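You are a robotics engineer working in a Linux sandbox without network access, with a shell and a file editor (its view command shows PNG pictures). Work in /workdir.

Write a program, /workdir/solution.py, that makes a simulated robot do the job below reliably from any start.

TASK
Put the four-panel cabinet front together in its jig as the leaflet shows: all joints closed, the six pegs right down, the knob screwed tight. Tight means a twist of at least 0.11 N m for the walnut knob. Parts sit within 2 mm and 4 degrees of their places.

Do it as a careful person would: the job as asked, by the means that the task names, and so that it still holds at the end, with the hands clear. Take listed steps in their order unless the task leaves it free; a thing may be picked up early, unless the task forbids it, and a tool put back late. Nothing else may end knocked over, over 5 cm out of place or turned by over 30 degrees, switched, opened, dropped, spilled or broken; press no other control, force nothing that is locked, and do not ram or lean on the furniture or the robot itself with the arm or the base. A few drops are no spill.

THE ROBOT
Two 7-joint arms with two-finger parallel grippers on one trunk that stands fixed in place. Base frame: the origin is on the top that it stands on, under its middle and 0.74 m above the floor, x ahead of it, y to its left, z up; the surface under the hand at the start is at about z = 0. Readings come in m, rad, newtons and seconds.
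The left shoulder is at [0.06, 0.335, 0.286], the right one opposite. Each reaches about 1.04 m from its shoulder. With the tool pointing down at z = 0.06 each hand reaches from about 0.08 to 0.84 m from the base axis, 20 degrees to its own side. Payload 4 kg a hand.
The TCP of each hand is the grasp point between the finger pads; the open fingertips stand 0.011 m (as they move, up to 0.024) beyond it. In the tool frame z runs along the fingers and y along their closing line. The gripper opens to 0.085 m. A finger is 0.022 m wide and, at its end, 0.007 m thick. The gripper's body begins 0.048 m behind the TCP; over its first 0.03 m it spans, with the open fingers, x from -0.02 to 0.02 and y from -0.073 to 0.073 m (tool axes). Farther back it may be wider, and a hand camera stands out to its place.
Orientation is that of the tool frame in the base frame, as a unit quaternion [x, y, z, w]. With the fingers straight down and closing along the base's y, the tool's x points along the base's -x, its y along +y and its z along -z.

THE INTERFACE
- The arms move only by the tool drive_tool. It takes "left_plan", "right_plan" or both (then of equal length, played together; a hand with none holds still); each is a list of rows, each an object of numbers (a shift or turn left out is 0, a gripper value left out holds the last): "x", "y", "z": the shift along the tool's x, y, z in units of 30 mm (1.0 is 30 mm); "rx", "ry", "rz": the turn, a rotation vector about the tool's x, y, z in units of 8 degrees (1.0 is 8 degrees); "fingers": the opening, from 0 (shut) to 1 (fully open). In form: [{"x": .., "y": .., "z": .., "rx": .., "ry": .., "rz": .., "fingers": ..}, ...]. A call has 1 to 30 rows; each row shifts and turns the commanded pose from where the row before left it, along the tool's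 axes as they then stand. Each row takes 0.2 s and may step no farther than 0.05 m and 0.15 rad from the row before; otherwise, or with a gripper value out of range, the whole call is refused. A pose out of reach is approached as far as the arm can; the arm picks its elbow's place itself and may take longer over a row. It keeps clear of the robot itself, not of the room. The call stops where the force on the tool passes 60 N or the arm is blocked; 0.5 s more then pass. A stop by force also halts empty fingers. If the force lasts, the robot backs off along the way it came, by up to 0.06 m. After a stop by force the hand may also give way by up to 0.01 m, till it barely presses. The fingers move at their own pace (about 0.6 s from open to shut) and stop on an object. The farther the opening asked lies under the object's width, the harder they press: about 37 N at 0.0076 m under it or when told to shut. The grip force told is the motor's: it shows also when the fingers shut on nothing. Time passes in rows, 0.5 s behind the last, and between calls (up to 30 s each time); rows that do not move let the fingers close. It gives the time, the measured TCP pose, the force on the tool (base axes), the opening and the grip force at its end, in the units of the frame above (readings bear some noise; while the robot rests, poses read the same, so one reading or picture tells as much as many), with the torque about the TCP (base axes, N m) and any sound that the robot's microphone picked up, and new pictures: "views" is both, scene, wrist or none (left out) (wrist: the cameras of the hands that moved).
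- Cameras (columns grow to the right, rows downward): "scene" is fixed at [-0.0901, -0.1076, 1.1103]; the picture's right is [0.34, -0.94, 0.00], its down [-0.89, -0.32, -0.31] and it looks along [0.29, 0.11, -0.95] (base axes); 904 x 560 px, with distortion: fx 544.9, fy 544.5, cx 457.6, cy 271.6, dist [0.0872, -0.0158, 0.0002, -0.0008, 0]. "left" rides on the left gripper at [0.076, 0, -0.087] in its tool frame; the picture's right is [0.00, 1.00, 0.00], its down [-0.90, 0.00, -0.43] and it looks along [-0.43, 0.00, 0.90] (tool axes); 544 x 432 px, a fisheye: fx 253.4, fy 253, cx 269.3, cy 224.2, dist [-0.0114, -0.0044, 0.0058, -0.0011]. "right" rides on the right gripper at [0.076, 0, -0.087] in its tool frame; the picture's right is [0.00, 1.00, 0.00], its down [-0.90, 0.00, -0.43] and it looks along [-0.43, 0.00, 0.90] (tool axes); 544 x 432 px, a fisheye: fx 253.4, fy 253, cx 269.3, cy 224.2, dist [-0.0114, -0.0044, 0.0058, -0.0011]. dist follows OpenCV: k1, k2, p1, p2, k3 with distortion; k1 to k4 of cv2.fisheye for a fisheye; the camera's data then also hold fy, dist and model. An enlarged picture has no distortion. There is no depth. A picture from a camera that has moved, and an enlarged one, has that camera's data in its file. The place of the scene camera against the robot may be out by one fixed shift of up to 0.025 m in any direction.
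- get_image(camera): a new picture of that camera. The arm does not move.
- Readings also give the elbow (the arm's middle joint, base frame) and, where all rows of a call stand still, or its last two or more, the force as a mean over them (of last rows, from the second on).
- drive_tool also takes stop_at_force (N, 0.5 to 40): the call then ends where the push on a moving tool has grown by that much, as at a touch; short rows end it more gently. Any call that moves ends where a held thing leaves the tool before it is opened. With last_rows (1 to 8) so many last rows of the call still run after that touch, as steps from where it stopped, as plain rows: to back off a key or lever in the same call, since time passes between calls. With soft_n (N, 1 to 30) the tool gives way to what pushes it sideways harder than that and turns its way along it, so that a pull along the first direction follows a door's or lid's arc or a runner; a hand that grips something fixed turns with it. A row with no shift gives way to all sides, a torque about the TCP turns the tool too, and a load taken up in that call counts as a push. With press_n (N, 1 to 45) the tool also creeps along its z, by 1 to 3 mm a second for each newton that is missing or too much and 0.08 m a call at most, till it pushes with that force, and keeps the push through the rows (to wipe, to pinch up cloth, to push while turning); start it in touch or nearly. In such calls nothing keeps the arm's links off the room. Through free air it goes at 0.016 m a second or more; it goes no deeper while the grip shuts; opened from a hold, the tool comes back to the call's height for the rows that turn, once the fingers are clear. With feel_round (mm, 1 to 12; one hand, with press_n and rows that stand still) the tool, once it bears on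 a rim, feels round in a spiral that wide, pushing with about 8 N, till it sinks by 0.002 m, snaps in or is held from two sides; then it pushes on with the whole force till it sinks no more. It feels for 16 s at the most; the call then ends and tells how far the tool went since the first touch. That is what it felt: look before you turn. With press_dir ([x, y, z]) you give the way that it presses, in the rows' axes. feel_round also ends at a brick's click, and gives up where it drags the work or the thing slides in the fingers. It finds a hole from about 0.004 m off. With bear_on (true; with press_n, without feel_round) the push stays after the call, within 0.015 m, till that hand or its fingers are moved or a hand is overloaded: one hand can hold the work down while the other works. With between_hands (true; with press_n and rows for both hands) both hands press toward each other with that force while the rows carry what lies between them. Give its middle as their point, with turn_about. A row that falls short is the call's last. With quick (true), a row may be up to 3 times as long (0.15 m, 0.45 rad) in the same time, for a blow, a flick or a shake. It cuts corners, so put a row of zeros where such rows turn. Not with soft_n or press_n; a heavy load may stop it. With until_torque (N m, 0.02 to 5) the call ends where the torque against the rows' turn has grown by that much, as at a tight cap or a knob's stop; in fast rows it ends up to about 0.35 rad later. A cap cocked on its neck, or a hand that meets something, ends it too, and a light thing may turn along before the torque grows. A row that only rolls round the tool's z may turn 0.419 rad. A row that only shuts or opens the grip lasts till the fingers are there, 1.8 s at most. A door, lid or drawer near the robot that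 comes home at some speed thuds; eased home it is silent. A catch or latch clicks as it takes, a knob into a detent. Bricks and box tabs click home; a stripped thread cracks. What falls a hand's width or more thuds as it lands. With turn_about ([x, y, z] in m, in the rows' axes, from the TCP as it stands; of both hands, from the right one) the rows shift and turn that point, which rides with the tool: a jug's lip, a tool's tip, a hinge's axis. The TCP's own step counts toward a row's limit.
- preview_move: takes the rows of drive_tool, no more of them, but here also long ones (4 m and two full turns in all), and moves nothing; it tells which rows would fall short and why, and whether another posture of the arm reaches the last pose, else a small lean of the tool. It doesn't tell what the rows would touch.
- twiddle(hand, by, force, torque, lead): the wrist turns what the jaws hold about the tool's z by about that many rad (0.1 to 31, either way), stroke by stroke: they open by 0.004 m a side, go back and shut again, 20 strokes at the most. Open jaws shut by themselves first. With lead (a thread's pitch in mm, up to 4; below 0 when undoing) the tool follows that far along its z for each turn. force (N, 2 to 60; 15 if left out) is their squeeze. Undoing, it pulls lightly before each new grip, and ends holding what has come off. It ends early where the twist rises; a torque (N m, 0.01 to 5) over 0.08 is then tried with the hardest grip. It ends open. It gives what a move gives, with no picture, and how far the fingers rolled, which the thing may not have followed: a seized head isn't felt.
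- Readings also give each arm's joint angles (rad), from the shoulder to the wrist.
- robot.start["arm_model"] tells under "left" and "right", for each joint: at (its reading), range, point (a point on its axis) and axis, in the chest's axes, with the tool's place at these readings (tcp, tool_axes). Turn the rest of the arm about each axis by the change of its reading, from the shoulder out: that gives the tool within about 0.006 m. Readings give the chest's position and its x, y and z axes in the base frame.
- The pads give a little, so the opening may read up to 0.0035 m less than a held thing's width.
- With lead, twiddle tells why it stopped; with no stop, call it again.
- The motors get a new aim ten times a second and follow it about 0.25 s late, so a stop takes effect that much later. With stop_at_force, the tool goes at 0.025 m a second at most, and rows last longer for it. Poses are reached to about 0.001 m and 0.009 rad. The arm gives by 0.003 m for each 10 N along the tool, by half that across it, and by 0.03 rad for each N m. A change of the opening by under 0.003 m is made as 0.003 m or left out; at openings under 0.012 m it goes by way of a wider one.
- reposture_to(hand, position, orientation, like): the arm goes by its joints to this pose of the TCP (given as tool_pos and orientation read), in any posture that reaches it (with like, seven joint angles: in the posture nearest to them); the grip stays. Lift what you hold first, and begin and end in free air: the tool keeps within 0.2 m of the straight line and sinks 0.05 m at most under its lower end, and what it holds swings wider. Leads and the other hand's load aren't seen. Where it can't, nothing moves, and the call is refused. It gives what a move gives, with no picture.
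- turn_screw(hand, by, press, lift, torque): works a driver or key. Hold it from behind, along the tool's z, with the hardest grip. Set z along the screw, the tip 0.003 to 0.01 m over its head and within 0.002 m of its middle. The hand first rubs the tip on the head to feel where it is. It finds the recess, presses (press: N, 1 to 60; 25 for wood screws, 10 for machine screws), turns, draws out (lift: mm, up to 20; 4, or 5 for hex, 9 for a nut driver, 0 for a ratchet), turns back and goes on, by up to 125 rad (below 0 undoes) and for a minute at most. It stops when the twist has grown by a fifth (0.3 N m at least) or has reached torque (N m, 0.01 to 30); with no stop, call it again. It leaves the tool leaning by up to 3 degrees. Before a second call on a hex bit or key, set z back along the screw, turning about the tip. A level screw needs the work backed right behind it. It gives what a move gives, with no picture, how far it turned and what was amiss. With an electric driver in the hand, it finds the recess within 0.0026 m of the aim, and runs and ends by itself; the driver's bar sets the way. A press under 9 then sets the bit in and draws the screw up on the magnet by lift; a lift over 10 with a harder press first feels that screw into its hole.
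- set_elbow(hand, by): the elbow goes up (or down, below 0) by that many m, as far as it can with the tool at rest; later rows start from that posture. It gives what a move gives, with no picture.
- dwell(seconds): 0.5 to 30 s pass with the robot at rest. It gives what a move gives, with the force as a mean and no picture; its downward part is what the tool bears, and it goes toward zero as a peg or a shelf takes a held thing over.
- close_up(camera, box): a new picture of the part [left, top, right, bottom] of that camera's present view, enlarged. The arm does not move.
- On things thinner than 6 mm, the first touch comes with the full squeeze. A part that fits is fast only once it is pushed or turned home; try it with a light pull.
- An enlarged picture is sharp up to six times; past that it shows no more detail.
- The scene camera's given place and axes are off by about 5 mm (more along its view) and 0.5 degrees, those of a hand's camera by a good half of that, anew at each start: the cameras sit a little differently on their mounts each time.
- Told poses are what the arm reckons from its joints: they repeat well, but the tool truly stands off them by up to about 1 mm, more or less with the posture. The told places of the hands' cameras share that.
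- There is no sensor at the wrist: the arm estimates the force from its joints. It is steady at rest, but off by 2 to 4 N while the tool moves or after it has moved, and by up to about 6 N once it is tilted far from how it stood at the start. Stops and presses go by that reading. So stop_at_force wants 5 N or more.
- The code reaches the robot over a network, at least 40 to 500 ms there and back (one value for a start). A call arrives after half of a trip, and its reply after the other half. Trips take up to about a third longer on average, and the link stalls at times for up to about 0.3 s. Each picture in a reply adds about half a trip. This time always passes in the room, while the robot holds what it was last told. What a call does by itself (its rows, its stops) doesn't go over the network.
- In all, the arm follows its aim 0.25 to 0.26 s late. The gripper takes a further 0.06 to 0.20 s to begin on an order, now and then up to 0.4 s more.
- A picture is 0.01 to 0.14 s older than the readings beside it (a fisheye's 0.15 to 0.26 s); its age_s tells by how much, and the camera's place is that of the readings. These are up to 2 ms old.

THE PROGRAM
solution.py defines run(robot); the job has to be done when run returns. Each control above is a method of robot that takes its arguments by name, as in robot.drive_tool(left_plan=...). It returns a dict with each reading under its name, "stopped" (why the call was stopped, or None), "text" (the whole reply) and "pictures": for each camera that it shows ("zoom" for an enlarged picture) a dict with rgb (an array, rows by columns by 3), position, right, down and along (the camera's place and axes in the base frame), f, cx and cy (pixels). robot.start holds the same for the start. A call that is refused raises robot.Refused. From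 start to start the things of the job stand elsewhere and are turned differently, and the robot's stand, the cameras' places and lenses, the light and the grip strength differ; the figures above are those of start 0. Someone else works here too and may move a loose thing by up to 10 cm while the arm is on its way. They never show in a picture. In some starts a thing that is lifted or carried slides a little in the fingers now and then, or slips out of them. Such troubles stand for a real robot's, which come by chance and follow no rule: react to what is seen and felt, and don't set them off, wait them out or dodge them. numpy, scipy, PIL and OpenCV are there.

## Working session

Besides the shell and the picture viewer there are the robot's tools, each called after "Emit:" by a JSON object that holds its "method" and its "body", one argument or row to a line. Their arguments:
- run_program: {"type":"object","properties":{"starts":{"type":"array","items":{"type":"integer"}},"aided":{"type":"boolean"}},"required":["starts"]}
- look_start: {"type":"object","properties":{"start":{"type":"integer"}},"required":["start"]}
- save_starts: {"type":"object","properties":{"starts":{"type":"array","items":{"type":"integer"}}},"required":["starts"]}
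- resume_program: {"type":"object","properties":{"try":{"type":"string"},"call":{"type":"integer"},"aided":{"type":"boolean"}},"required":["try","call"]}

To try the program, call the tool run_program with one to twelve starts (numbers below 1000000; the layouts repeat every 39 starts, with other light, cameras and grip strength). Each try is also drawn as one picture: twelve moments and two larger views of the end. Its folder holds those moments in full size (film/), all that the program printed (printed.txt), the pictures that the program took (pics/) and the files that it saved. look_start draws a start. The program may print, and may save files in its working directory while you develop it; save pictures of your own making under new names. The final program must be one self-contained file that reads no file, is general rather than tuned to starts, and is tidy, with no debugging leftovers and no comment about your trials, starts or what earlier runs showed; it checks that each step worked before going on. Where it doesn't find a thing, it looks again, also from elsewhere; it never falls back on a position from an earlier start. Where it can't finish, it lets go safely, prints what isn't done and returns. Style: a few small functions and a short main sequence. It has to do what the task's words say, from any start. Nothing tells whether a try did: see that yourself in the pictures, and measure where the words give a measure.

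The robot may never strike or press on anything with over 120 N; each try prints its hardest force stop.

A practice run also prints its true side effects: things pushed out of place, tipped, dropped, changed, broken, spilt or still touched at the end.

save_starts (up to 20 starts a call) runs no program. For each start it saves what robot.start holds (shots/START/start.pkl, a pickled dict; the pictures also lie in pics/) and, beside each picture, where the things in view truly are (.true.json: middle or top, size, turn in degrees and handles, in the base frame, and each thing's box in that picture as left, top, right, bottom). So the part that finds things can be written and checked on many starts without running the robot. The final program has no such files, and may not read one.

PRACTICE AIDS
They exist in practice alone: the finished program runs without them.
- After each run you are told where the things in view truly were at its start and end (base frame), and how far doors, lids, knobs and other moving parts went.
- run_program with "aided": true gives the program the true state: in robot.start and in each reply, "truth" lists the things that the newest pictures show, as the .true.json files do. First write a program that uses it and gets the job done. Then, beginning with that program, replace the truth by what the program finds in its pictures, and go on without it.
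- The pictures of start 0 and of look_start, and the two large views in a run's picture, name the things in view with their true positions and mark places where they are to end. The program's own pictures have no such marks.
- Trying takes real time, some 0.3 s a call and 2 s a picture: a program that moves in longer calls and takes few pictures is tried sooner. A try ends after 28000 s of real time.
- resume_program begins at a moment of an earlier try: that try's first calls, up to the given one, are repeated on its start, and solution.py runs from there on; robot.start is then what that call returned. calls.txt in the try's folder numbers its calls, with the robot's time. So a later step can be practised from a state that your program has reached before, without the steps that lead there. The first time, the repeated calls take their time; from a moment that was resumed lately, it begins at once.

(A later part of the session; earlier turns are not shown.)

Emit:
{"method": "run_program", "body": {
  "starts": [1,3,4,7,9,13,22,30],
  "aided": true
}}

```text
start 1: the program ran to its end; ended at 498 s after 153 calls; force stops 0; side effects: none; picture: runs/012_start1/film.png
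truly, at the start (base frame, m): plain stile middle [0.488, 0.078, 0.01], turned -91.0 degrees; knob stile middle [0.185, 0.205, 0.014], turned -2.0 degrees; end rail middle [0.318, 0.312, 0.01], turned -89.0 degrees; double-grooved rail middle [0.487, 0.374, 0.01], turned 150.0 degrees; end rail middle [0.319, 0.435, 0.01], turned 166.0 degrees; muntin bar middle [0.483, -0.487, 0.01], turned -38.0 degrees; raised panel middle [0.346, -0.244, 0.01], turned -94.0 degrees; raised panel middle [0.144, -0.176, 0.01], turned -62.0 degrees; muntin bar middle [0.303, -0.531, 0.01], turned -141.0 degrees; raised panel middle [0.341, -0.358, 0.01], turned -99.0 degrees; raised panel middle [0.199, -0.396, 0.01], turned -76.0 degrees; draw peg middle [0.421, -0.204, 0.029], turned -89.0 degrees; draw peg middle [0.422, -0.239, 0.029], turned -89.0 degrees; draw peg middle [0.422, -0.274, 0.029], turned -89.0 degrees; draw peg middle [0.423, -0.309, 0.029], turned -89.0 degrees; draw peg middle [0.423, -0.344, 0.029], turned -89.0 degrees
truly, at the end (base frame, m): plain stile middle [0.488, 0.078, 0.01], turned -91.0 degrees; knob stile middle [0.416, 0.002, 0.026], turned -89.0 degrees; end rail middle [0.318, 0.312, 0.01], turned -89.0 degrees; double-grooved rail middle [0.487, 0.374, 0.01], turned 150.0 degrees; end rail middle [0.319, 0.435, 0.01], turned 166.0 degrees; muntin bar middle [0.483, -0.487, 0.01], turned -38.0 degrees; raised panel middle [0.346, -0.244, 0.01], turned -94.0 degrees; raised panel middle [0.144, -0.176, 0.01], turned -62.0 degrees; muntin bar middle [0.303, -0.531, 0.01], turned -141.0 degrees; raised panel middle [0.341, -0.358, 0.01], turned -99.0 degrees; raised panel middle [0.199, -0.396, 0.01], turned -76.0 degrees; draw peg middle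 [0.421, -0.204, 0.029], turned -89.0 degrees; draw peg middle [0.422, -0.239, 0.029], turned -89.0 degrees; draw peg middle [0.422, -0.274, 0.029], turned -89.0 degrees; draw peg middle [0.422, -0.309, 0.029], turned -89.0 degrees; draw peg middle [0.411, 0.002, 0.035], turned -60.0 degrees

start 3: the program ran to its end; ended at 404 s after 134 calls; force stops 0; side effects: none; picture: runs/012_start3/film.png
truly, at the start (base frame, m): plain stile middle [0.296, 0.304, 0.01], turned 3.0 degrees; knob stile middle [0.28, 0.366, 0.014], turned 0.0 degrees; end rail middle [0.331, 0.449, 0.01], turned 90.0 degrees; double-grooved rail middle [0.496, 0.572, 0.01], turned 156.0 degrees; end rail middle [0.196, 0.536, 0.01], turned -166.0 degrees; muntin bar middle [0.135, -0.074, 0.01], turned -109.0 degrees; raised panel middle [0.332, -0.127, 0.01], turned -87.0 degrees; raised panel middle [0.258, -0.132, 0.01], turned -93.0 degrees; muntin bar middle [0.291, -0.415, 0.01], turned 122.0 degrees; raised panel middle [0.336, -0.269, 0.01], turned -89.0 degrees; raised panel middle [0.233, -0.303, 0.01], turned -91.0 degrees; draw peg middle [0.436, -0.155, 0.029], turned -98.0 degrees; draw peg middle [0.431, -0.189, 0.029], turned -98.0 degrees; draw peg middle [0.426, -0.224, 0.029], turned -98.0 degrees; draw peg middle [0.421, -0.259, 0.029], turned -98.0 degrees; draw peg middle [0.417, -0.293, 0.029], turned -98.0 degrees
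truly, at the end (base frame, m): plain stile middle [0.296, 0.304, 0.01], turned 3.0 degrees; knob stile middle [0.416, 0.102, 0.026], turned -88.0 degrees; end rail middle [0.331, 0.449, 0.01], turned 90.0 degrees; double-grooved rail middle [0.496, 0.572, 0.01], turned 156.0 degrees; end rail middle [0.196, 0.536, 0.01], turned -166.0 degrees; muntin bar middle [0.135, -0.074, 0.01], turned -109.0 degrees; raised panel middle [0.332, -0.127, 0.01], turned -87.0 degrees; raised panel middle [0.258, -0.132, 0.01], turned -93.0 degrees; muntin bar middle [0.291, -0.415, 0.01], turned 122.0 degrees; raised panel middle [0.336, -0.269, 0.01], turned -89.0 degrees; raised panel middle [0.233, -0.303, 0.01], turned -91.0 degrees; draw peg middle [0.435, -0.155, 0.029], turned -98.0 degrees; draw peg middle [0.431, -0.189, 0.029], turned -98.0 degrees; draw peg middle [0.426, -0.224, 0.029], turned -98.0 degrees; draw peg middle [0.421, -0.259, 0.029], turned -98.0 degrees; draw peg middle [0.41, 0.102, 0.035], turned -32.0 degrees

start 4: the program ran to its end; ended at 446 s after 133 calls; force stops 0; side effects: none; picture: runs/012_start4/film.png
truly, at the start (base frame, m): plain stile middle [0.381, 0.099, 0.01], turned 0.0 degrees; knob stile middle [0.429, 0.177, 0.014], turned -2.0 degrees; end rail middle [0.185, 0.214, 0.01], turned -118.0 degrees; double-grooved rail middle [0.527, 0.316, 0.01], turned -39.0 degrees; end rail middle [0.319, 0.389, 0.01], turned 22.0 degrees; muntin bar middle [0.54, -0.372, 0.01], turned 45.0 degrees; raised panel middle [0.338, -0.342, 0.01], turned -84.0 degrees; raised panel middle [0.202, -0.345, 0.01], turned -97.0 degrees; muntin bar middle [0.509, -0.595, 0.01], turned -25.0 degrees; raised panel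 middle [0.337, -0.463, 0.01], turned -90.0 degrees; raised panel middle [0.183, -0.478, 0.01], turned -95.0 degrees; draw peg middle [0.427, -0.317, 0.029], turned -92.0 degrees; draw peg middle [0.426, -0.352, 0.029], turned -92.0 degrees; draw peg middle [0.425, -0.387, 0.029], turned -92.0 degrees; draw peg middle [0.424, -0.422, 0.029], turned -92.0 degrees; draw peg middle [0.423, -0.457, 0.029], turned -92.0 degrees
truly, at the end (base frame, m): plain stile middle [0.381, 0.099, 0.01], turned 0.0 degrees; knob stile middle [0.415, -0.098, 0.026], turned -89.0 degrees; end rail middle [0.185, 0.214, 0.01], turned -118.0 degrees; double-grooved rail middle [0.527, 0.316, 0.01], turned -39.0 degrees; end rail middle [0.319, 0.389, 0.01], turned 22.0 degrees; muntin bar middle [0.54, -0.372, 0.01], turned 45.0 degrees; raised panel middle [0.338, -0.342, 0.01], turned -84.0 degrees; raised panel middle [0.202, -0.345, 0.01], turned -97.0 degrees; muntin bar middle [0.509, -0.595, 0.01], turned -25.0 degrees; raised panel middle [0.337, -0.463, 0.01], turned -90.0 degrees; raised panel middle [0.183, -0.478, 0.01], turned -95.0 degrees; draw peg middle [0.427, -0.317, 0.029], turned -92.0 degrees; draw peg middle [0.426, -0.352, 0.029], turned -92.0 degrees; draw peg middle [0.425, -0.387, 0.029], turned -92.0 degrees; draw peg middle [0.424, -0.422, 0.029], turned -92.0 degrees; draw peg middle [0.41, -0.098, 0.035], turned -33.0 degrees

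start 7: the program ran to its end; ended at 98 s after 55 calls; force stops 0; side effects: none; picture: runs/012_start7/film.png
truly, at the start (base frame, m): plain stile middle [0.391, 0.202, 0.01], turned -1.0 degrees; knob stile middle [0.411, 0.274, 0.014], turned -1.0 degrees; end rail middle [0.178, 0.466, 0.01], turned 103.0 degrees; double-grooved rail middle [0.576, 0.365, 0.01], turned 123.0 degrees; end rail middle [0.442, 0.411, 0.01], turned 178.0 degrees; muntin bar middle [0.12, -0.034, 0.01], turned -11.0 degrees; raised panel middle [0.404, -0.23, 0.01], turned -74.0 degrees; raised panel middle [0.166, -0.248, 0.01], turned -82.0 degrees; muntin bar middle [0.649, -0.345, 0.01], turned -144.0 degrees; raised panel middle [0.358, -0.362, 0.01], turned -100.0 degrees; raised panel middle [0.19, -0.374, 0.01], turned -113.0 degrees; draw peg middle [0.499, -0.116, 0.029], turned -96.0 degrees; draw peg middle [0.495, -0.151, 0.029], turned -96.0 degrees; draw peg middle [0.491, -0.186, 0.029], turned -96.0 degrees; draw peg middle [0.488, -0.221, 0.029], turned -96.0 degrees; draw peg middle [0.484, -0.256, 0.029], turned -96.0 degrees
truly, at the end (base frame, m): plain stile middle [0.391, 0.202, 0.01], turned -1.0 degrees; knob stile middle [0.411, 0.274, 0.014], turned -1.0 degrees; end rail middle [0.178, 0.466, 0.01], turned 103.0 degrees; double-grooved rail middle [0.576, 0.365, 0.01], turned 123.0 degrees; end rail middle [0.442, 0.411, 0.01], turned 178.0 degrees; muntin bar middle [0.12, -0.034, 0.01], turned -11.0 degrees; raised panel middle [0.404, -0.23, 0.01], turned -74.0 degrees; raised panel middle [0.166, -0.248, 0.01], turned -82.0 degrees; muntin bar middle [0.649, -0.345, 0.01], turned -144.0 degrees; raised panel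 middle [0.358, -0.362, 0.01], turned -100.0 degrees; raised panel middle [0.19, -0.374, 0.01], turned -113.0 degrees; draw peg middle [0.499, -0.116, 0.029], turned -96.0 degrees; draw peg middle [0.495, -0.151, 0.029], turned -96.0 degrees; draw peg middle [0.491, -0.186, 0.029], turned -96.0 degrees; draw peg middle [0.488, -0.221, 0.029], turned -96.0 degrees; draw peg middle [0.484, -0.256, 0.029], turned -96.0 degrees

start 9: the program ran to its end; ended at 439 s after 131 calls; force stops 0; side effects: none; picture: runs/012_start9/film.png
truly, at the start (base frame, m): plain stile middle [0.36, 0.103, 0.01], turned 1.0 degrees; knob stile middle [0.358, 0.172, 0.014], turned 2.0 degrees; end rail middle [0.117, 0.207, 0.01], turned -122.0 degrees; double-grooved rail middle [0.483, 0.262, 0.01], turned -99.0 degrees; end rail middle [0.274, 0.357, 0.01], turned 86.0 degrees; muntin bar middle [0.405, -0.324, 0.01], turned -98.0 degrees; raised panel middle [0.341, -0.349, 0.01], turned -88.0 degrees; raised panel middle [0.117, -0.223, 0.01], turned -102.0 degrees; muntin bar middle [0.616, -0.404, 0.01], turned -106.0 degrees; raised panel middle [0.327, -0.468, 0.01], turned -83.0 degrees; raised panel middle [0.218, -0.473, 0.01], turned -90.0 degrees; draw peg middle [0.47, -0.312, 0.029], turned -91.0 degrees; draw peg middle [0.469, -0.347, 0.029], turned -91.0 degrees; draw peg middle [0.469, -0.382, 0.029], turned -91.0 degrees; draw peg middle [0.468, -0.417, 0.029], turned -91.0 degrees; draw peg middle [0.467, -0.452, 0.029], turned -91.0 degrees
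truly, at the end (base frame, m): plain stile middle [0.36, 0.103, 0.01], turned 1.0 degrees; knob stile middle [0.417, -0.098, 0.026], turned -90.0 degrees; end rail middle [0.117, 0.207, 0.01], turned -122.0 degrees; double-grooved rail middle [0.483, 0.262, 0.01], turned -99.0 degrees; end rail middle [0.274, 0.357, 0.01], turned 86.0 degrees; muntin bar middle [0.405, -0.324, 0.01], turned -98.0 degrees; raised panel middle [0.341, -0.349, 0.01], turned -88.0 degrees; raised panel middle [0.117, -0.223, 0.01], turned -102.0 degrees; muntin bar middle [0.616, -0.404, 0.01], turned -106.0 degrees; raised panel middle [0.327, -0.468, 0.01], turned -83.0 degrees; raised panel middle [0.218, -0.473, 0.01], turned -90.0 degrees; draw peg middle [0.47, -0.312, 0.029], turned -91.0 degrees; draw peg middle [0.469, -0.347, 0.029], turned -91.0 degrees; draw peg middle [0.469, -0.382, 0.029], turned -91.0 degrees; draw peg middle [0.468, -0.417, 0.029], turned -91.0 degrees; draw peg middle [0.412, -0.098, 0.035], turned -20.0 degrees

start 13: the program ran to its end; ended at 416 s after 141 calls; force stops 0; side effects: none; picture: runs/012_start13/film.png
truly, at the start (base frame, m): plain stile middle [0.372, 0.195, 0.01], turned 0.0 degrees; knob stile middle [0.343, 0.276, 0.014], turned -173.0 degrees; end rail middle [0.303, 0.342, 0.01], turned -90.0 degrees; double-grooved rail middle [0.458, 0.438, 0.01], turned 129.0 degrees; end rail middle [0.256, 0.501, 0.01], turned 18.0 degrees; muntin bar middle [0.413, -0.242, 0.01], turned -90.0 degrees; raised panel middle [0.342, -0.224, 0.01], turned -97.0 degrees; raised panel middle [0.196, -0.242, 0.01], turned -97.0 degrees; muntin bar middle [0.346, -0.527, 0.01], turned 144.0 degrees; raised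 panel middle [0.326, -0.364, 0.01], turned -89.0 degrees; raised panel middle [0.196, -0.357, 0.01], turned -102.0 degrees; draw peg middle [0.46, -0.227, 0.029], turned -86.0 degrees; draw peg middle [0.463, -0.262, 0.029], turned -86.0 degrees; draw peg middle [0.465, -0.297, 0.029], turned -86.0 degrees; draw peg middle [0.468, -0.332, 0.029], turned -86.0 degrees; draw peg middle [0.471, -0.367, 0.029], turned -86.0 degrees
truly, at the end (base frame, m): plain stile middle [0.372, 0.195, 0.01], turned 0.0 degrees; knob stile middle [0.414, 0.002, 0.026], turned -90.0 degrees; end rail middle [0.303, 0.342, 0.01], turned -90.0 degrees; double-grooved rail middle [0.458, 0.438, 0.01], turned 129.0 degrees; end rail middle [0.256, 0.501, 0.01], turned 18.0 degrees; muntin bar middle [0.413, -0.242, 0.01], turned -90.0 degrees; raised panel middle [0.342, -0.224, 0.01], turned -97.0 degrees; raised panel middle [0.196, -0.242, 0.01], turned -97.0 degrees; muntin bar middle [0.346, -0.527, 0.01], turned 144.0 degrees; raised panel middle [0.326, -0.364, 0.01], turned -89.0 degrees; raised panel middle [0.196, -0.357, 0.01], turned -102.0 degrees; draw peg middle [0.461, -0.229, 0.029], turned -86.0 degrees; draw peg middle [0.463, -0.264, 0.029], turned -86.0 degrees; draw peg middle [0.465, -0.299, 0.029], turned -86.0 degrees; draw peg middle [0.468, -0.334, 0.029], turned -86.0 degrees; draw peg middle [0.408, 0.002, 0.035], turned -57.0 degrees

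start 22: the program ran to its end; ended at 71 s after 39 calls; force stops 0; side effects: none; picture: runs/012_start22/film.png
truly, at the start (base frame, m): plain stile middle [0.506, -0.213, 0.01], turned -88.0 degrees; knob stile middle [0.115, 0.063, 0.014], turned -83.0 degrees; end rail middle [0.308, 0.059, 0.01], turned -79.0 degrees; double-grooved rail middle [0.339, 0.237, 0.01], turned 0.0 degrees; end rail middle [0.234, 0.28, 0.01], turned -30.0 degrees; muntin bar middle [0.398, -0.425, 0.01], turned -95.0 degrees; raised panel middle [0.33, -0.423, 0.01], turned -94.0 degrees; raised panel middle [0.214, -0.447, 0.01], turned -111.0 degrees; muntin bar middle [0.47, -0.685, 0.01], turned -131.0 degrees; raised panel middle [0.39, -0.566, 0.01], turned -98.0 degrees; raised panel middle [0.284, -0.58, 0.01], turned -114.0 degrees; draw peg middle [0.472, -0.409, 0.029], turned -86.0 degrees; draw peg middle [0.475, -0.444, 0.029], turned -86.0 degrees; draw peg middle [0.477, -0.479, 0.029], turned -86.0 degrees; draw peg middle [0.48, -0.514, 0.029], turned -86.0 degrees; draw peg middle [0.483, -0.548, 0.029], turned -86.0 degrees
truly, at the end (base frame, m): plain stile middle [0.506, -0.213, 0.01], turned -88.0 degrees; knob stile middle [0.115, 0.063, 0.014], turned -83.0 degrees; end rail middle [0.308, 0.059, 0.01], turned -79.0 degrees; double-grooved rail middle [0.339, 0.237, 0.01], turned 0.0 degrees; end rail middle [0.234, 0.28, 0.01], turned -30.0 degrees; muntin bar middle [0.398, -0.425, 0.01], turned -95.0 degrees; raised panel middle [0.33, -0.423, 0.01], turned -94.0 degrees; raised panel middle [0.214, -0.447, 0.01], turned -111.0 degrees; muntin bar middle [0.47, -0.685, 0.01], turned -131.0 degrees; raised panel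 middle [0.39, -0.566, 0.01], turned -98.0 degrees; raised panel middle [0.284, -0.58, 0.01], turned -114.0 degrees; draw peg middle [0.472, -0.409, 0.029], turned -86.0 degrees; draw peg middle [0.475, -0.444, 0.029], turned -86.0 degrees; draw peg middle [0.477, -0.479, 0.029], turned -86.0 degrees; draw peg middle [0.48, -0.514, 0.029], turned -86.0 degrees; draw peg middle [0.483, -0.548, 0.029], turned -86.0 degrees

start 30: the program ran to its end; ended at 473 s after 141 calls; force stops 0; side effects: none; picture: runs/012_start30/film.png
truly, at the start (base frame, m): plain stile middle [0.415, 0.198, 0.01], turned 1.0 degrees; knob stile middle [0.35, 0.273, 0.014], turned 2.0 degrees; end rail middle [0.27, 0.348, 0.01], turned 76.0 degrees; double-grooved rail middle [0.652, 0.344, 0.01], turned -158.0 degrees; end rail middle [0.269, 0.503, 0.01], turned 151.0 degrees; muntin bar middle [0.214, -0.479, 0.01], turned 160.0 degrees; raised panel middle [0.345, -0.238, 0.01], turned -101.0 degrees; raised panel middle [0.256, -0.237, 0.01], turned -95.0 degrees; muntin bar middle [0.138, -0.101, 0.01], turned -24.0 degrees; raised panel middle [0.335, -0.372, 0.01], turned -91.0 degrees; raised panel middle [0.162, -0.37, 0.01], turned -97.0 degrees; draw peg middle [0.461, -0.242, 0.029], turned -101.0 degrees; draw peg middle [0.455, -0.276, 0.029], turned -101.0 degrees; draw peg middle [0.448, -0.31, 0.029], turned -101.0 degrees; draw peg middle [0.441, -0.345, 0.029], turned -101.0 degrees; draw peg middle [0.434, -0.379, 0.029], turned -101.0 degrees
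truly, at the end (base frame, m): plain stile middle [0.415, 0.198, 0.01], turned 1.0 degrees; knob stile middle [0.418, 0.002, 0.026], turned -88.0 degrees; end rail middle [0.27, 0.348, 0.01], turned 76.0 degrees; double-grooved rail middle [0.652, 0.344, 0.01], turned -158.0 degrees; end rail middle [0.269, 0.503, 0.01], turned 151.0 degrees; muntin bar middle [0.214, -0.479, 0.01], turned 160.0 degrees; raised panel middle [0.345, -0.238, 0.01], turned -101.0 degrees; raised panel middle [0.256, -0.237, 0.01], turned -95.0 degrees; muntin bar middle [0.138, -0.101, 0.01], turned -24.0 degrees; raised panel middle [0.335, -0.372, 0.01], turned -91.0 degrees; raised panel middle [0.162, -0.37, 0.01], turned -97.0 degrees; draw peg middle [0.461, -0.244, 0.029], turned -102.0 degrees; draw peg middle [0.454, -0.279, 0.029], turned -102.0 degrees; draw peg middle [0.447, -0.312, 0.029], turned -102.0 degrees; draw peg middle [0.44, -0.348, 0.029], turned -102.0 degrees; draw peg middle [0.413, 0.001, 0.035], turned -55.0 degrees
```

```bash
cd /workdir; for s in 1 3; do echo == $s; grep -vE '^ +[0-9]+ +[0-9.]+ [lr] |VIEW|^ *$' runs/012_start$s/printed.txt | cut -c1-200 | tail -n +7; done
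```

```text
== 1
STEP install stile knob stile call 55 clock 120.6 Seat(name='plain stile', y=0, yaw=90, entry=70, release=92, home=110)
  MEASURE v26 stile knob stile True moved [ 0.43 -2.63] -0.5 jig [-126.11  202.4 ] 177.9 | knob stile off [ 0.04 -0.68] 179.7 z [0.0, 0.028] tilt 0
  MEASURE v27 stile knob stile True moved [0.76 1.51] 0.2 jig [70.75  1.51] 90.2 | knob stile off [-1.14 -0.59] 179.9 z [0.012, 0.04] tilt 0
LANE plain stile []
SLID plain stile [92.14  0.18 15.6 ]
PUSH plain stile reached 1.5
REAR plain stile 43.0 1.1 33
   TRUE knob stile [0.422, 0.002, 0.026] -90.0 x-home 0.3
STEP drive_peg peg  call 78 clock 167.4
  MEASURE v29 peg  True moved [-4.67 -0.86] 0.0 jig [ 116.26 -379.97] 92.3 | draw peg off [  1.38 -35.31] -179.0 z [0.008, 0.05] tilt 0
FOUND [2.45 1.4  0.  ]
PEG height 1.7548509528686793
PEG top 1.9718267997280492
STEP drive_peg peg  call 96 clock 203.9
  MEASURE v32 peg  True moved [-4.18 -0.65] 0.0 jig [ 115.35 -344.78] 92.3 | draw peg off [ 0.65 -0.11] -179.0 z [0.008, 0.05] tilt 0
FOUND [1.55 1.55 0.  ]
PEG height 2.5548509528686907
PEG top 2.3718267997280407
STEP screw_knob knob  call 113 clock 238.5
  MEASURE v35 knob  True moved [-1.1 -1.1] 0.0 jig [ -20.88 -446.48] 0.3 
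the fingers did not get the knob; trying again
  MEASURE v37 knob  True moved [-1.4 -0.4] 0.0 jig [ -95.96 -488.17] 0.3 
  MEASURE v38 knob  True moved [1.7 0.5] 0.0 jig [-158.3     0.51] 0.3 
FOUND [2.57 0.75 0.  ]
KNOB height 6.594458139485454
   TEXT clock: 360.5 | left_tool_pos: [0.3725, 0.5616, 0.3957] | left_orientation: [0.928, 0.303, 0.209, -0.062] | left_force: [-2.1, 3.4, 1.0] | left_mean force: [-2.06, 3.5, 0.96] | left_ft_torque: 
KNOB height 5.094458139485454 None
   TEXT clock: 418.8 | left_tool_pos: [0.3724, 0.5616, 0.3957] | left_orientation: [0.928, 0.303, 0.209, -0.062] | left_force: [-2.1, 3.7, 0.9] | left_mean force: [-2.1, 3.64, 0.9] | left_ft_torque: [
KNOB height 4.694458139485462 None
   TEXT clock: 478.7 | left_tool_pos: [0.3724, 0.5616, 0.3957] | left_orientation: [0.928, 0.303, 0.209, -0.062] | left_force: [-2.2, 3.7, 1.0] | left_mean force: [-2.22, 3.64, 0.95] | left_ft_torque:
KNOB height 4.094458139485454 None
   TEXT clock: 494.9 | left_tool_pos: [0.3724, 0.5616, 0.3957] | left_orientation: [0.928, 0.303, 0.209, -0.062] | left_force: [-2.2, 3.6, 1.1] | left_mean force: [-2.19, 3.62, 1.08] | left_ft_torque:
KNOB height 4.794458139485457 the twist at the wrist rose to the torque asked for
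END clock 497.5 calls 153 cpu 13.380386984
== 3
STEP install stile knob stile call 53 clock 87.5 Seat(name='plain stile', y=0, yaw=90, entry=70, release=92, home=110)
  MEASURE v26 stile knob stile True moved [ 0.79 -2.45] -0.2 jig [-31.16 262.54] 179.5 | knob stile off [-0.48 -1.21] 179.5 z [0.0, 0.028] tilt 0
  MEASURE v27 stile knob stile True moved [-1.4  -0.19] 0.2 jig [68.6  -0.19] 90.2 | knob stile off [-1.7   0.06] -179.8 z [0.012, 0.04] tilt 0
LANE plain stile []
SLID plain stile [91.61  0.05 11.9 ]
PUSH plain stile reached 0.57
REAR plain stile 41.4 -0.3 33
   TRUE knob stile [0.422, 0.102, 0.026] -90.0 x-home 0.3
STEP drive_peg peg  call 77 clock 130.4
  MEASURE v29 peg  True moved [-4.88 -1.5 ] 0.0 jig [ 101.23 -430.77] 84.0 | draw peg off [ -5.03 -35.52] -178.0 z [0.008, 0.05] tilt 0
FOUND [0.65 0.2  0.  ]
PEG height 1.8548509528686878
PEG top 1.7718267997280321
STEP drive_peg peg  call 95 clock 163.8
  MEASURE v32 peg  True moved [-4.17 -1.37] 0.0 jig [ 105.61 -395.84] 84.0 | draw peg off [ 0.35 -0.58] -178.0 z [0.008, 0.05] tilt 0
FOUND [0.2 0.2 0. ]
PEG height 2.9548509528686964
PEG top 2.0718267997280293
STEP screw_knob knob  call 113 clock 200.6
  MEASURE v35 knob  True moved [-0.2  0. ] 0.0 jig [  67.05 -498.25] -0.0 
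FOUND [ 0.16 -0.65 -0.  ]
KNOB height 8.194769316113366
   TEXT clock: 271.0 | left_tool_pos: [0.3819, 0.5588, 0.3997] | left_orientation: [0.93, 0.298, 0.205, -0.068] | left_force: [-2.7, 0.4, -1.3] | left_mean force: [-2.75, 0.52, -1.44] | left_ft_torque
KNOB height 6.694769316113366 None
   TEXT clock: 328.9 | left_tool_pos: [0.3819, 0.5588, 0.3997] | left_orientation: [0.93, 0.298, 0.205, -0.068] | left_force: [-2.8, 0.4, -1.4] | left_mean force: [-2.8, 0.45, -1.38] | left_ft_torque:
KNOB height 5.194769316113366 None
   TEXT clock: 387.4 | left_tool_pos: [0.3819, 0.5588, 0.3997] | left_orientation: [0.93, 0.298, 0.205, -0.068] | left_force: [-2.8, 0.6, -1.5] | left_mean force: [-2.86, 0.6, -1.56] | left_ft_torque:
KNOB height 4.994769316113363 None
   TEXT clock: 402.1 | left_tool_pos: [0.3819, 0.5588, 0.3997] | left_orientation: [0.93, 0.298, 0.205, -0.068] | left_force: [-2.8, 0.6, -1.6] | left_mean force: [-2.8, 0.63, -1.53] | left_ft_torque:
KNOB height 4.694769316113366 the twist at the wrist rose to the torque asked for
END clock 404.0 calls 134 cpu 11.996337769
```

```bash
cd /workdir && wc -l src/*.py && cat mk.sh && cat src/a_motion.py
```

```text
  237 src/a_motion.py
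  175 src/b_world.py
  113 src/c_view.py
  155 src/d_find.py
  136 src/e_measure.py
  192 src/f_handle.py
  140 src/g_assemble.py
   59 src/h_fasten.py
   59 src/z_main.py
 1266 total
#!/bin/bash
# mk.sh [dev files...]
cd /workdir; cat src/*.py "$@" > solution.py; python3 -m py_compile solution.py && wc -l solution.py; date
"""Puts the four-panel cabinet front together in its jig.

Lengths are in millimetres, turns of poses in degrees, joint angles in radians, poses are 4 x 4 matrices.
A part's frame lies on its underside, with x along it and y towards its grooved side.
The jig's frame lies on the bench amid its four screws, with x towards the fence.
"""
import contextlib
import functools
import itertools
from dataclasses import dataclass, field

import cv2
import numpy as np
from numpy.linalg import inv, norm
from scipy.optimize import least_squares
from scipy.spatial.transform import Rotation


class Trouble(Exception):
    """A step could not be done, or did not come out right."""


class Lost(Trouble):
    """A part is not where it was thought to be."""


# ---------------------------------------------------------------- geometry

def pose(x=0., y=0., z=0., yaw=0., tilt=0.):
    """A frame at x, y, z, turned about the vertical and then tilted about its own y axis."""
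    a, b = np.radians([yaw, tilt])
    ca, sa, cb, sb = np.cos(a), np.sin(a), np.cos(b), np.sin(b)
    return np.array([[ca * cb, -sa, ca * sb, x], [sa * cb, ca, sa * sb, y], [-sb, 0, cb, z], [0, 0, 0, 1]])


def rigid(shift, turn):
    """A pose from a shift and a rotation vector."""
    frame = pose(*shift)
    frame[:3, :3] = cv2.Rodrigues(np.array(turn, float))[0]
    return frame


def between(a, b):
    """The shift and the rotation vector that lead from pose a to pose b, in a's axes."""
    return (b[:3, 3] - a[:3, 3]) @ a[:3, :3], cv2.Rodrigues(a[:3, :3].T @ b[:3, :3])[0].ravel()


def carry(frame, points):
    """Points given in a frame, as seen from outside it."""
    return np.asarray(points, float) @ frame[:3, :3].T + frame[:3, 3]


def yaw_of(frame):
    return np.degrees(np.arctan2(-frame[0, 1], frame[1, 1]))


def wrapped(angle, period=360.):
    return (angle + period / 2) % period - period / 2


def straight(start, *stations, step=40.):
    """Poses, one for each row of a move, along straight lines from start through the stations."""
    poses = []
    for a, b in zip((start,) + stations, stations):
        shift, turn = between(a, b)
        count = int(max(norm(shift) / step, norm(turn) / 0.13)) + 1
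        poses += [a @ rigid(shift * i / count, turn * i / count) for i in range(1, count + 1)]
    return poses


def box(frame, x, y, z):
    """A box as (middle frame, half sizes), from its spans in a frame."""
    spans = np.array([x, y, z], float)
    return frame @ pose(*spans.mean(1)), np.ptp(spans, axis=1) / 2


def box_gaps(balls, boxes):
    """The gap between each ball (x, y, z, radius) and the box nearest to it."""
    frames, halves = (np.array(column) for column in zip(*boxes))
    local = np.abs((balls[None, :, :3] - frames[:, None, :3, 3]) @ frames[:, :3, :3])
    return norm(np.maximum(local - halves[:, None], 0), axis=2).min(0) - balls[:, 3]


def ball_gap(a, b):
    """The least gap between two sets of balls."""
    a, b = a[..., :, None, :], b[..., None, :, :]
    return (norm(a[..., :3] - b[..., :3], axis=-1) - a[..., 3] - b[..., 3]).min()


# ---------------------------------------------------------------- one arm

def finger_reach(opening):
    """How far the fingertips stand beyond the TCP; the fingers swing on links of 57 mm."""
    return np.sqrt(57 ** 2 - ((opening - 13) / 2) ** 2) - 33


def hand_balls(opening):
    """Balls that cover fingers, gripper, cameras and wrist, in the tool frame."""
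    tip, y = finger_reach(opening), opening / 2
    finger = [(x * (11 - r), y + r, tip - back, r) for x in (-1, 0, 1) for back, r in ((4, 4), (12, 5.5), (20, 6))]
    finger += [(0, y + 7, tip - 36, 12), (0, y + 10, tip - 52, 17), (0, 30 + y / 2, -63, 23)]
    palm = [(0, 0, -72, 28), (78, 0, -105, 28), (52, -25, -168, 32), (52, 25, -168, 32)]
    wrist = [(0, 0, -back, 43) for back in (110, 160, 210, 260)]
    return np.array(finger + [(x, -y, z, r) for x, y, z, r in finger] + palm + wrist, float)


class Arm:
    """One arm's kinematics, its commanded pose and its latest readings."""

    MARGINS = np.array([.15, .15, .15, .115, .15, .13, .15])
    LINK_BALLS = [(1, 0, 60), (1, 80, 52), (2, 170, 48), (2, 260, 48), (2, 340, 50), (3, 420, 60),
                  (3, 500, 48), (4, 580, 44), (4, 660, 44), (5, 735, 52)]

    def __init__(self, robot, name):
        self.robot, self.name, self.side = robot, name, 1 if name == 'left' else -1
        model = robot.start['arm_model'][name]
        chest = pose(*np.multiply(robot.start['chest position'], 1000))
        chest[:3, :3] = np.transpose(robot.start['chest axes'])
        tool = pose(*np.multiply(model['tcp'], 1000))
        tool[:3, :3] = Rotation.from_matrix(np.transpose(model['tool_axes'])).as_matrix()
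        self.set_axes(model['axis'] @ chest[:3, :3].T, carry(chest, np.multiply(model['point'], 1000)))
        upright = self.frames(-np.array(model['at']))
        self.set_axes(*self.moved_axes(upright))
        self.tool_upright = upright[-1] @ chest @ tool
        self.limits = np.array(model['range']) + self.MARGINS[:, None] * [1, -1]
        self.shoulder = np.r_[self.points[0, :2], self.points[1, 2]]
        self.column = np.array([(*self.shoulder[:2], z, 48) for z in np.arange(0, 260, 30)])
        self.read(robot.start)
        self.aim, self.load, self.mount = self.measured, [], MOUNT
        self.jig, self.tint = None, 0.

    def set_axes(self, axes, points):
        self.axes, self.points = axes / norm(axes, axis=1, keepdims=True), points
        self.twists = np.zeros((7, 4, 4))
        self.twists[:, :3, :3] = np.cross(np.eye(3), self.axes[:, None])
        self.twists[:, :3, 3] = np.cross(points, self.axes)

    def moved_axes(self, frames):
        turns = frames[:, :3, :3]
        return (turns @ self.axes[..., None])[..., 0], (turns @ self.points[..., None])[..., 0] + frames[:, :3, 3]

    def frames(self, joints):
        """How far each link has moved from where it is when the arm stands upright."""
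        q = joints[:, None, None]
        steps = np.eye(4) + np.sin(q) * self.twists + (1 - np.cos(q)) * (self.twists @ self.twists)
        return np.array(list(itertools.accumulate(steps, np.matmul)))

    def tool(self, joints):
        return self.frames(joints)[-1] @ self.tool_upright

    def balls(self, joints, opening=85., load=()):
        """Balls round the links, then round the hand and a load."""
        frames = self.frames(joints)
        links = [(*carry(frames[i], self.shoulder + [0, 0, up]), r) for i, up, r in self.LINK_BALLS]
        hand = np.vstack([hand_balls(opening), *load])
        return np.vstack([links, np.c_[carry(frames[-1] @ self.tool_upright, hand[:, :3]), hand[:, 3]]])

    def solve(self, joints, target):
        """The posture that the least joint motion leads to at the target, or None."""
        for _ in range(8):
            frames = self.frames(joints)
            tool = frames[-1] @ self.tool_upright
            shift, turn = between(tool, target)
            if norm(shift) < .5 and norm(turn) < .003:
                inside = np.all((self.limits[:, 0] < joints) & (joints < self.limits[:, 1]))
                return joints if inside else None
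            axes, points = self.moved_axes(frames)
            jacobian = np.c_[np.cross(axes, tool[:3, 3] - points) / 1000, axes]
            error = np.r_[tool[:3, :3] @ shift / 1000, tool[:3, :3] @ turn]
            joints = joints + jacobian @ np.linalg.solve(jacobian.T @ jacobian + 1e-5 * np.eye(6), error)
        return None

    def follow(self, joints, poses):
        """The postures that drive_tool goes through along the poses, or None if it cannot."""
        path = [joints]
        for target in poses:
            path.append(self.solve(path[-1], target))
            if path[-1] is None or np.abs(path[-1] - path[-2]).max() > .45:
                return None
        return path

    def postures(self, target):
        """Postures that reach the target, the one with the highest elbow first."""
        upper, fore, hand = np.diff([*self.points[[1, 3, 5], 2], self.tool_upright[2, 3]])
        line = carry(target, [0, 0, -hand]) - self.shoulder
        bend = (line @ line - upper ** 2 - fore ** 2) / (2 * upper * fore)
        if not np.cos(self.limits[3, 1]) < bend < .97:
            return
        bend, sense = np.arccos(bend), np.sign(self.axes[:, 2])
        for swivel in (0, .5, -.5, 1., -1.):
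            x, y, z = fore * np.sin(bend) * np.cos(swivel), fore * np.sin(bend) * np.sin(swivel), upper + fore * np.cos(bend)
            out = np.sqrt(max(line[:2] @ line[:2] - y * y, 1))
            joints = np.array([np.arctan2(line[1], line[0]) - np.arctan2(y, out),
                               np.arctan2(out, line[2]) - np.arctan2(x, z), swivel, bend, 0, 0, 0])
            joints[[0, 2]] *= sense[[0, 2]]
            rest = self.frames(joints)[3, :3, :3].T @ target[:3, :3] @ self.tool_upright[:3, :3].T
            roll = wrapped(np.arctan2(rest[1, 2], rest[0, 2]), np.pi)
            rest = pose(yaw=-np.degrees(roll))[:3, :3] @ rest
            joints[4:] = roll * sense[4], np.arctan2(rest[0, 2], rest[2, 2]), np.arctan2(rest[1, 0], rest[1, 1]) * sense[6]
            joints = self.solve(joints, target)
            if joints is not None:
                yield joints

    def read(self, reply):
        self.reply = reply
        self.joints = np.array(reply[self.name + '_joint angles'])
        self.opening = 1000 * reply[self.name + '_width']
        self.force = np.array(reply[self.name + '_force'])
        self.measured = pose(*np.multiply(reply[self.name + '_tool_pos'], 1000))
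        self.measured[:3, :3] = Rotation.from_quat(reply[self.name + '_orientation']).as_matrix()

    def drive(self, poses, *openings, **options):
        """Plays the poses as rows, the first of them with the openings. True if nothing stopped the arm."""
        steps = [between(a, b) for a, b in zip([self.aim] + poses, poses)]
        rows = [dict(zip(('x', 'y', 'z', 'rx', 'ry', 'rz'), np.r_[shift / 30, np.degrees(turn) / 8].tolist())) for shift, turn in steps]
        for row, opening in zip(rows, openings):
            row['fingers'] = float(np.clip(opening / 85, 0, 1))
        for first in range(0, len(rows), 30):
            self.read(self.robot.drive_tool(**{self.name + '_plan': rows[first:first + 30]}, **options))
            if self.reply['stopped']:
                self.aim = self.measured
                return False
        self.aim = poses[-1]
        return True

    def feel(self, *stations, force=12, step=5.):
        """Goes slowly through the stations; False if something pushed back harder than the force before the end."""
        return self.drive(straight(self.aim, *stations, step=step), stop_at_force=force)

    def reposture(self, target, joints):
        try:
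            self.read(self.robot.reposture_to(hand=self.name, position=(target[:3, 3] / 1000).tolist(), like=joints.tolist(),
                                              orientation=Rotation.from_matrix(target[:3, :3]).as_quat().tolist()))
        except self.robot.Refused as refusal:
            raise Trouble(f'the {self.name} arm cannot change its posture: {refusal}')
        self.aim = self.measured if self.reply['stopped'] else target
        return not self.reply['stopped']
```

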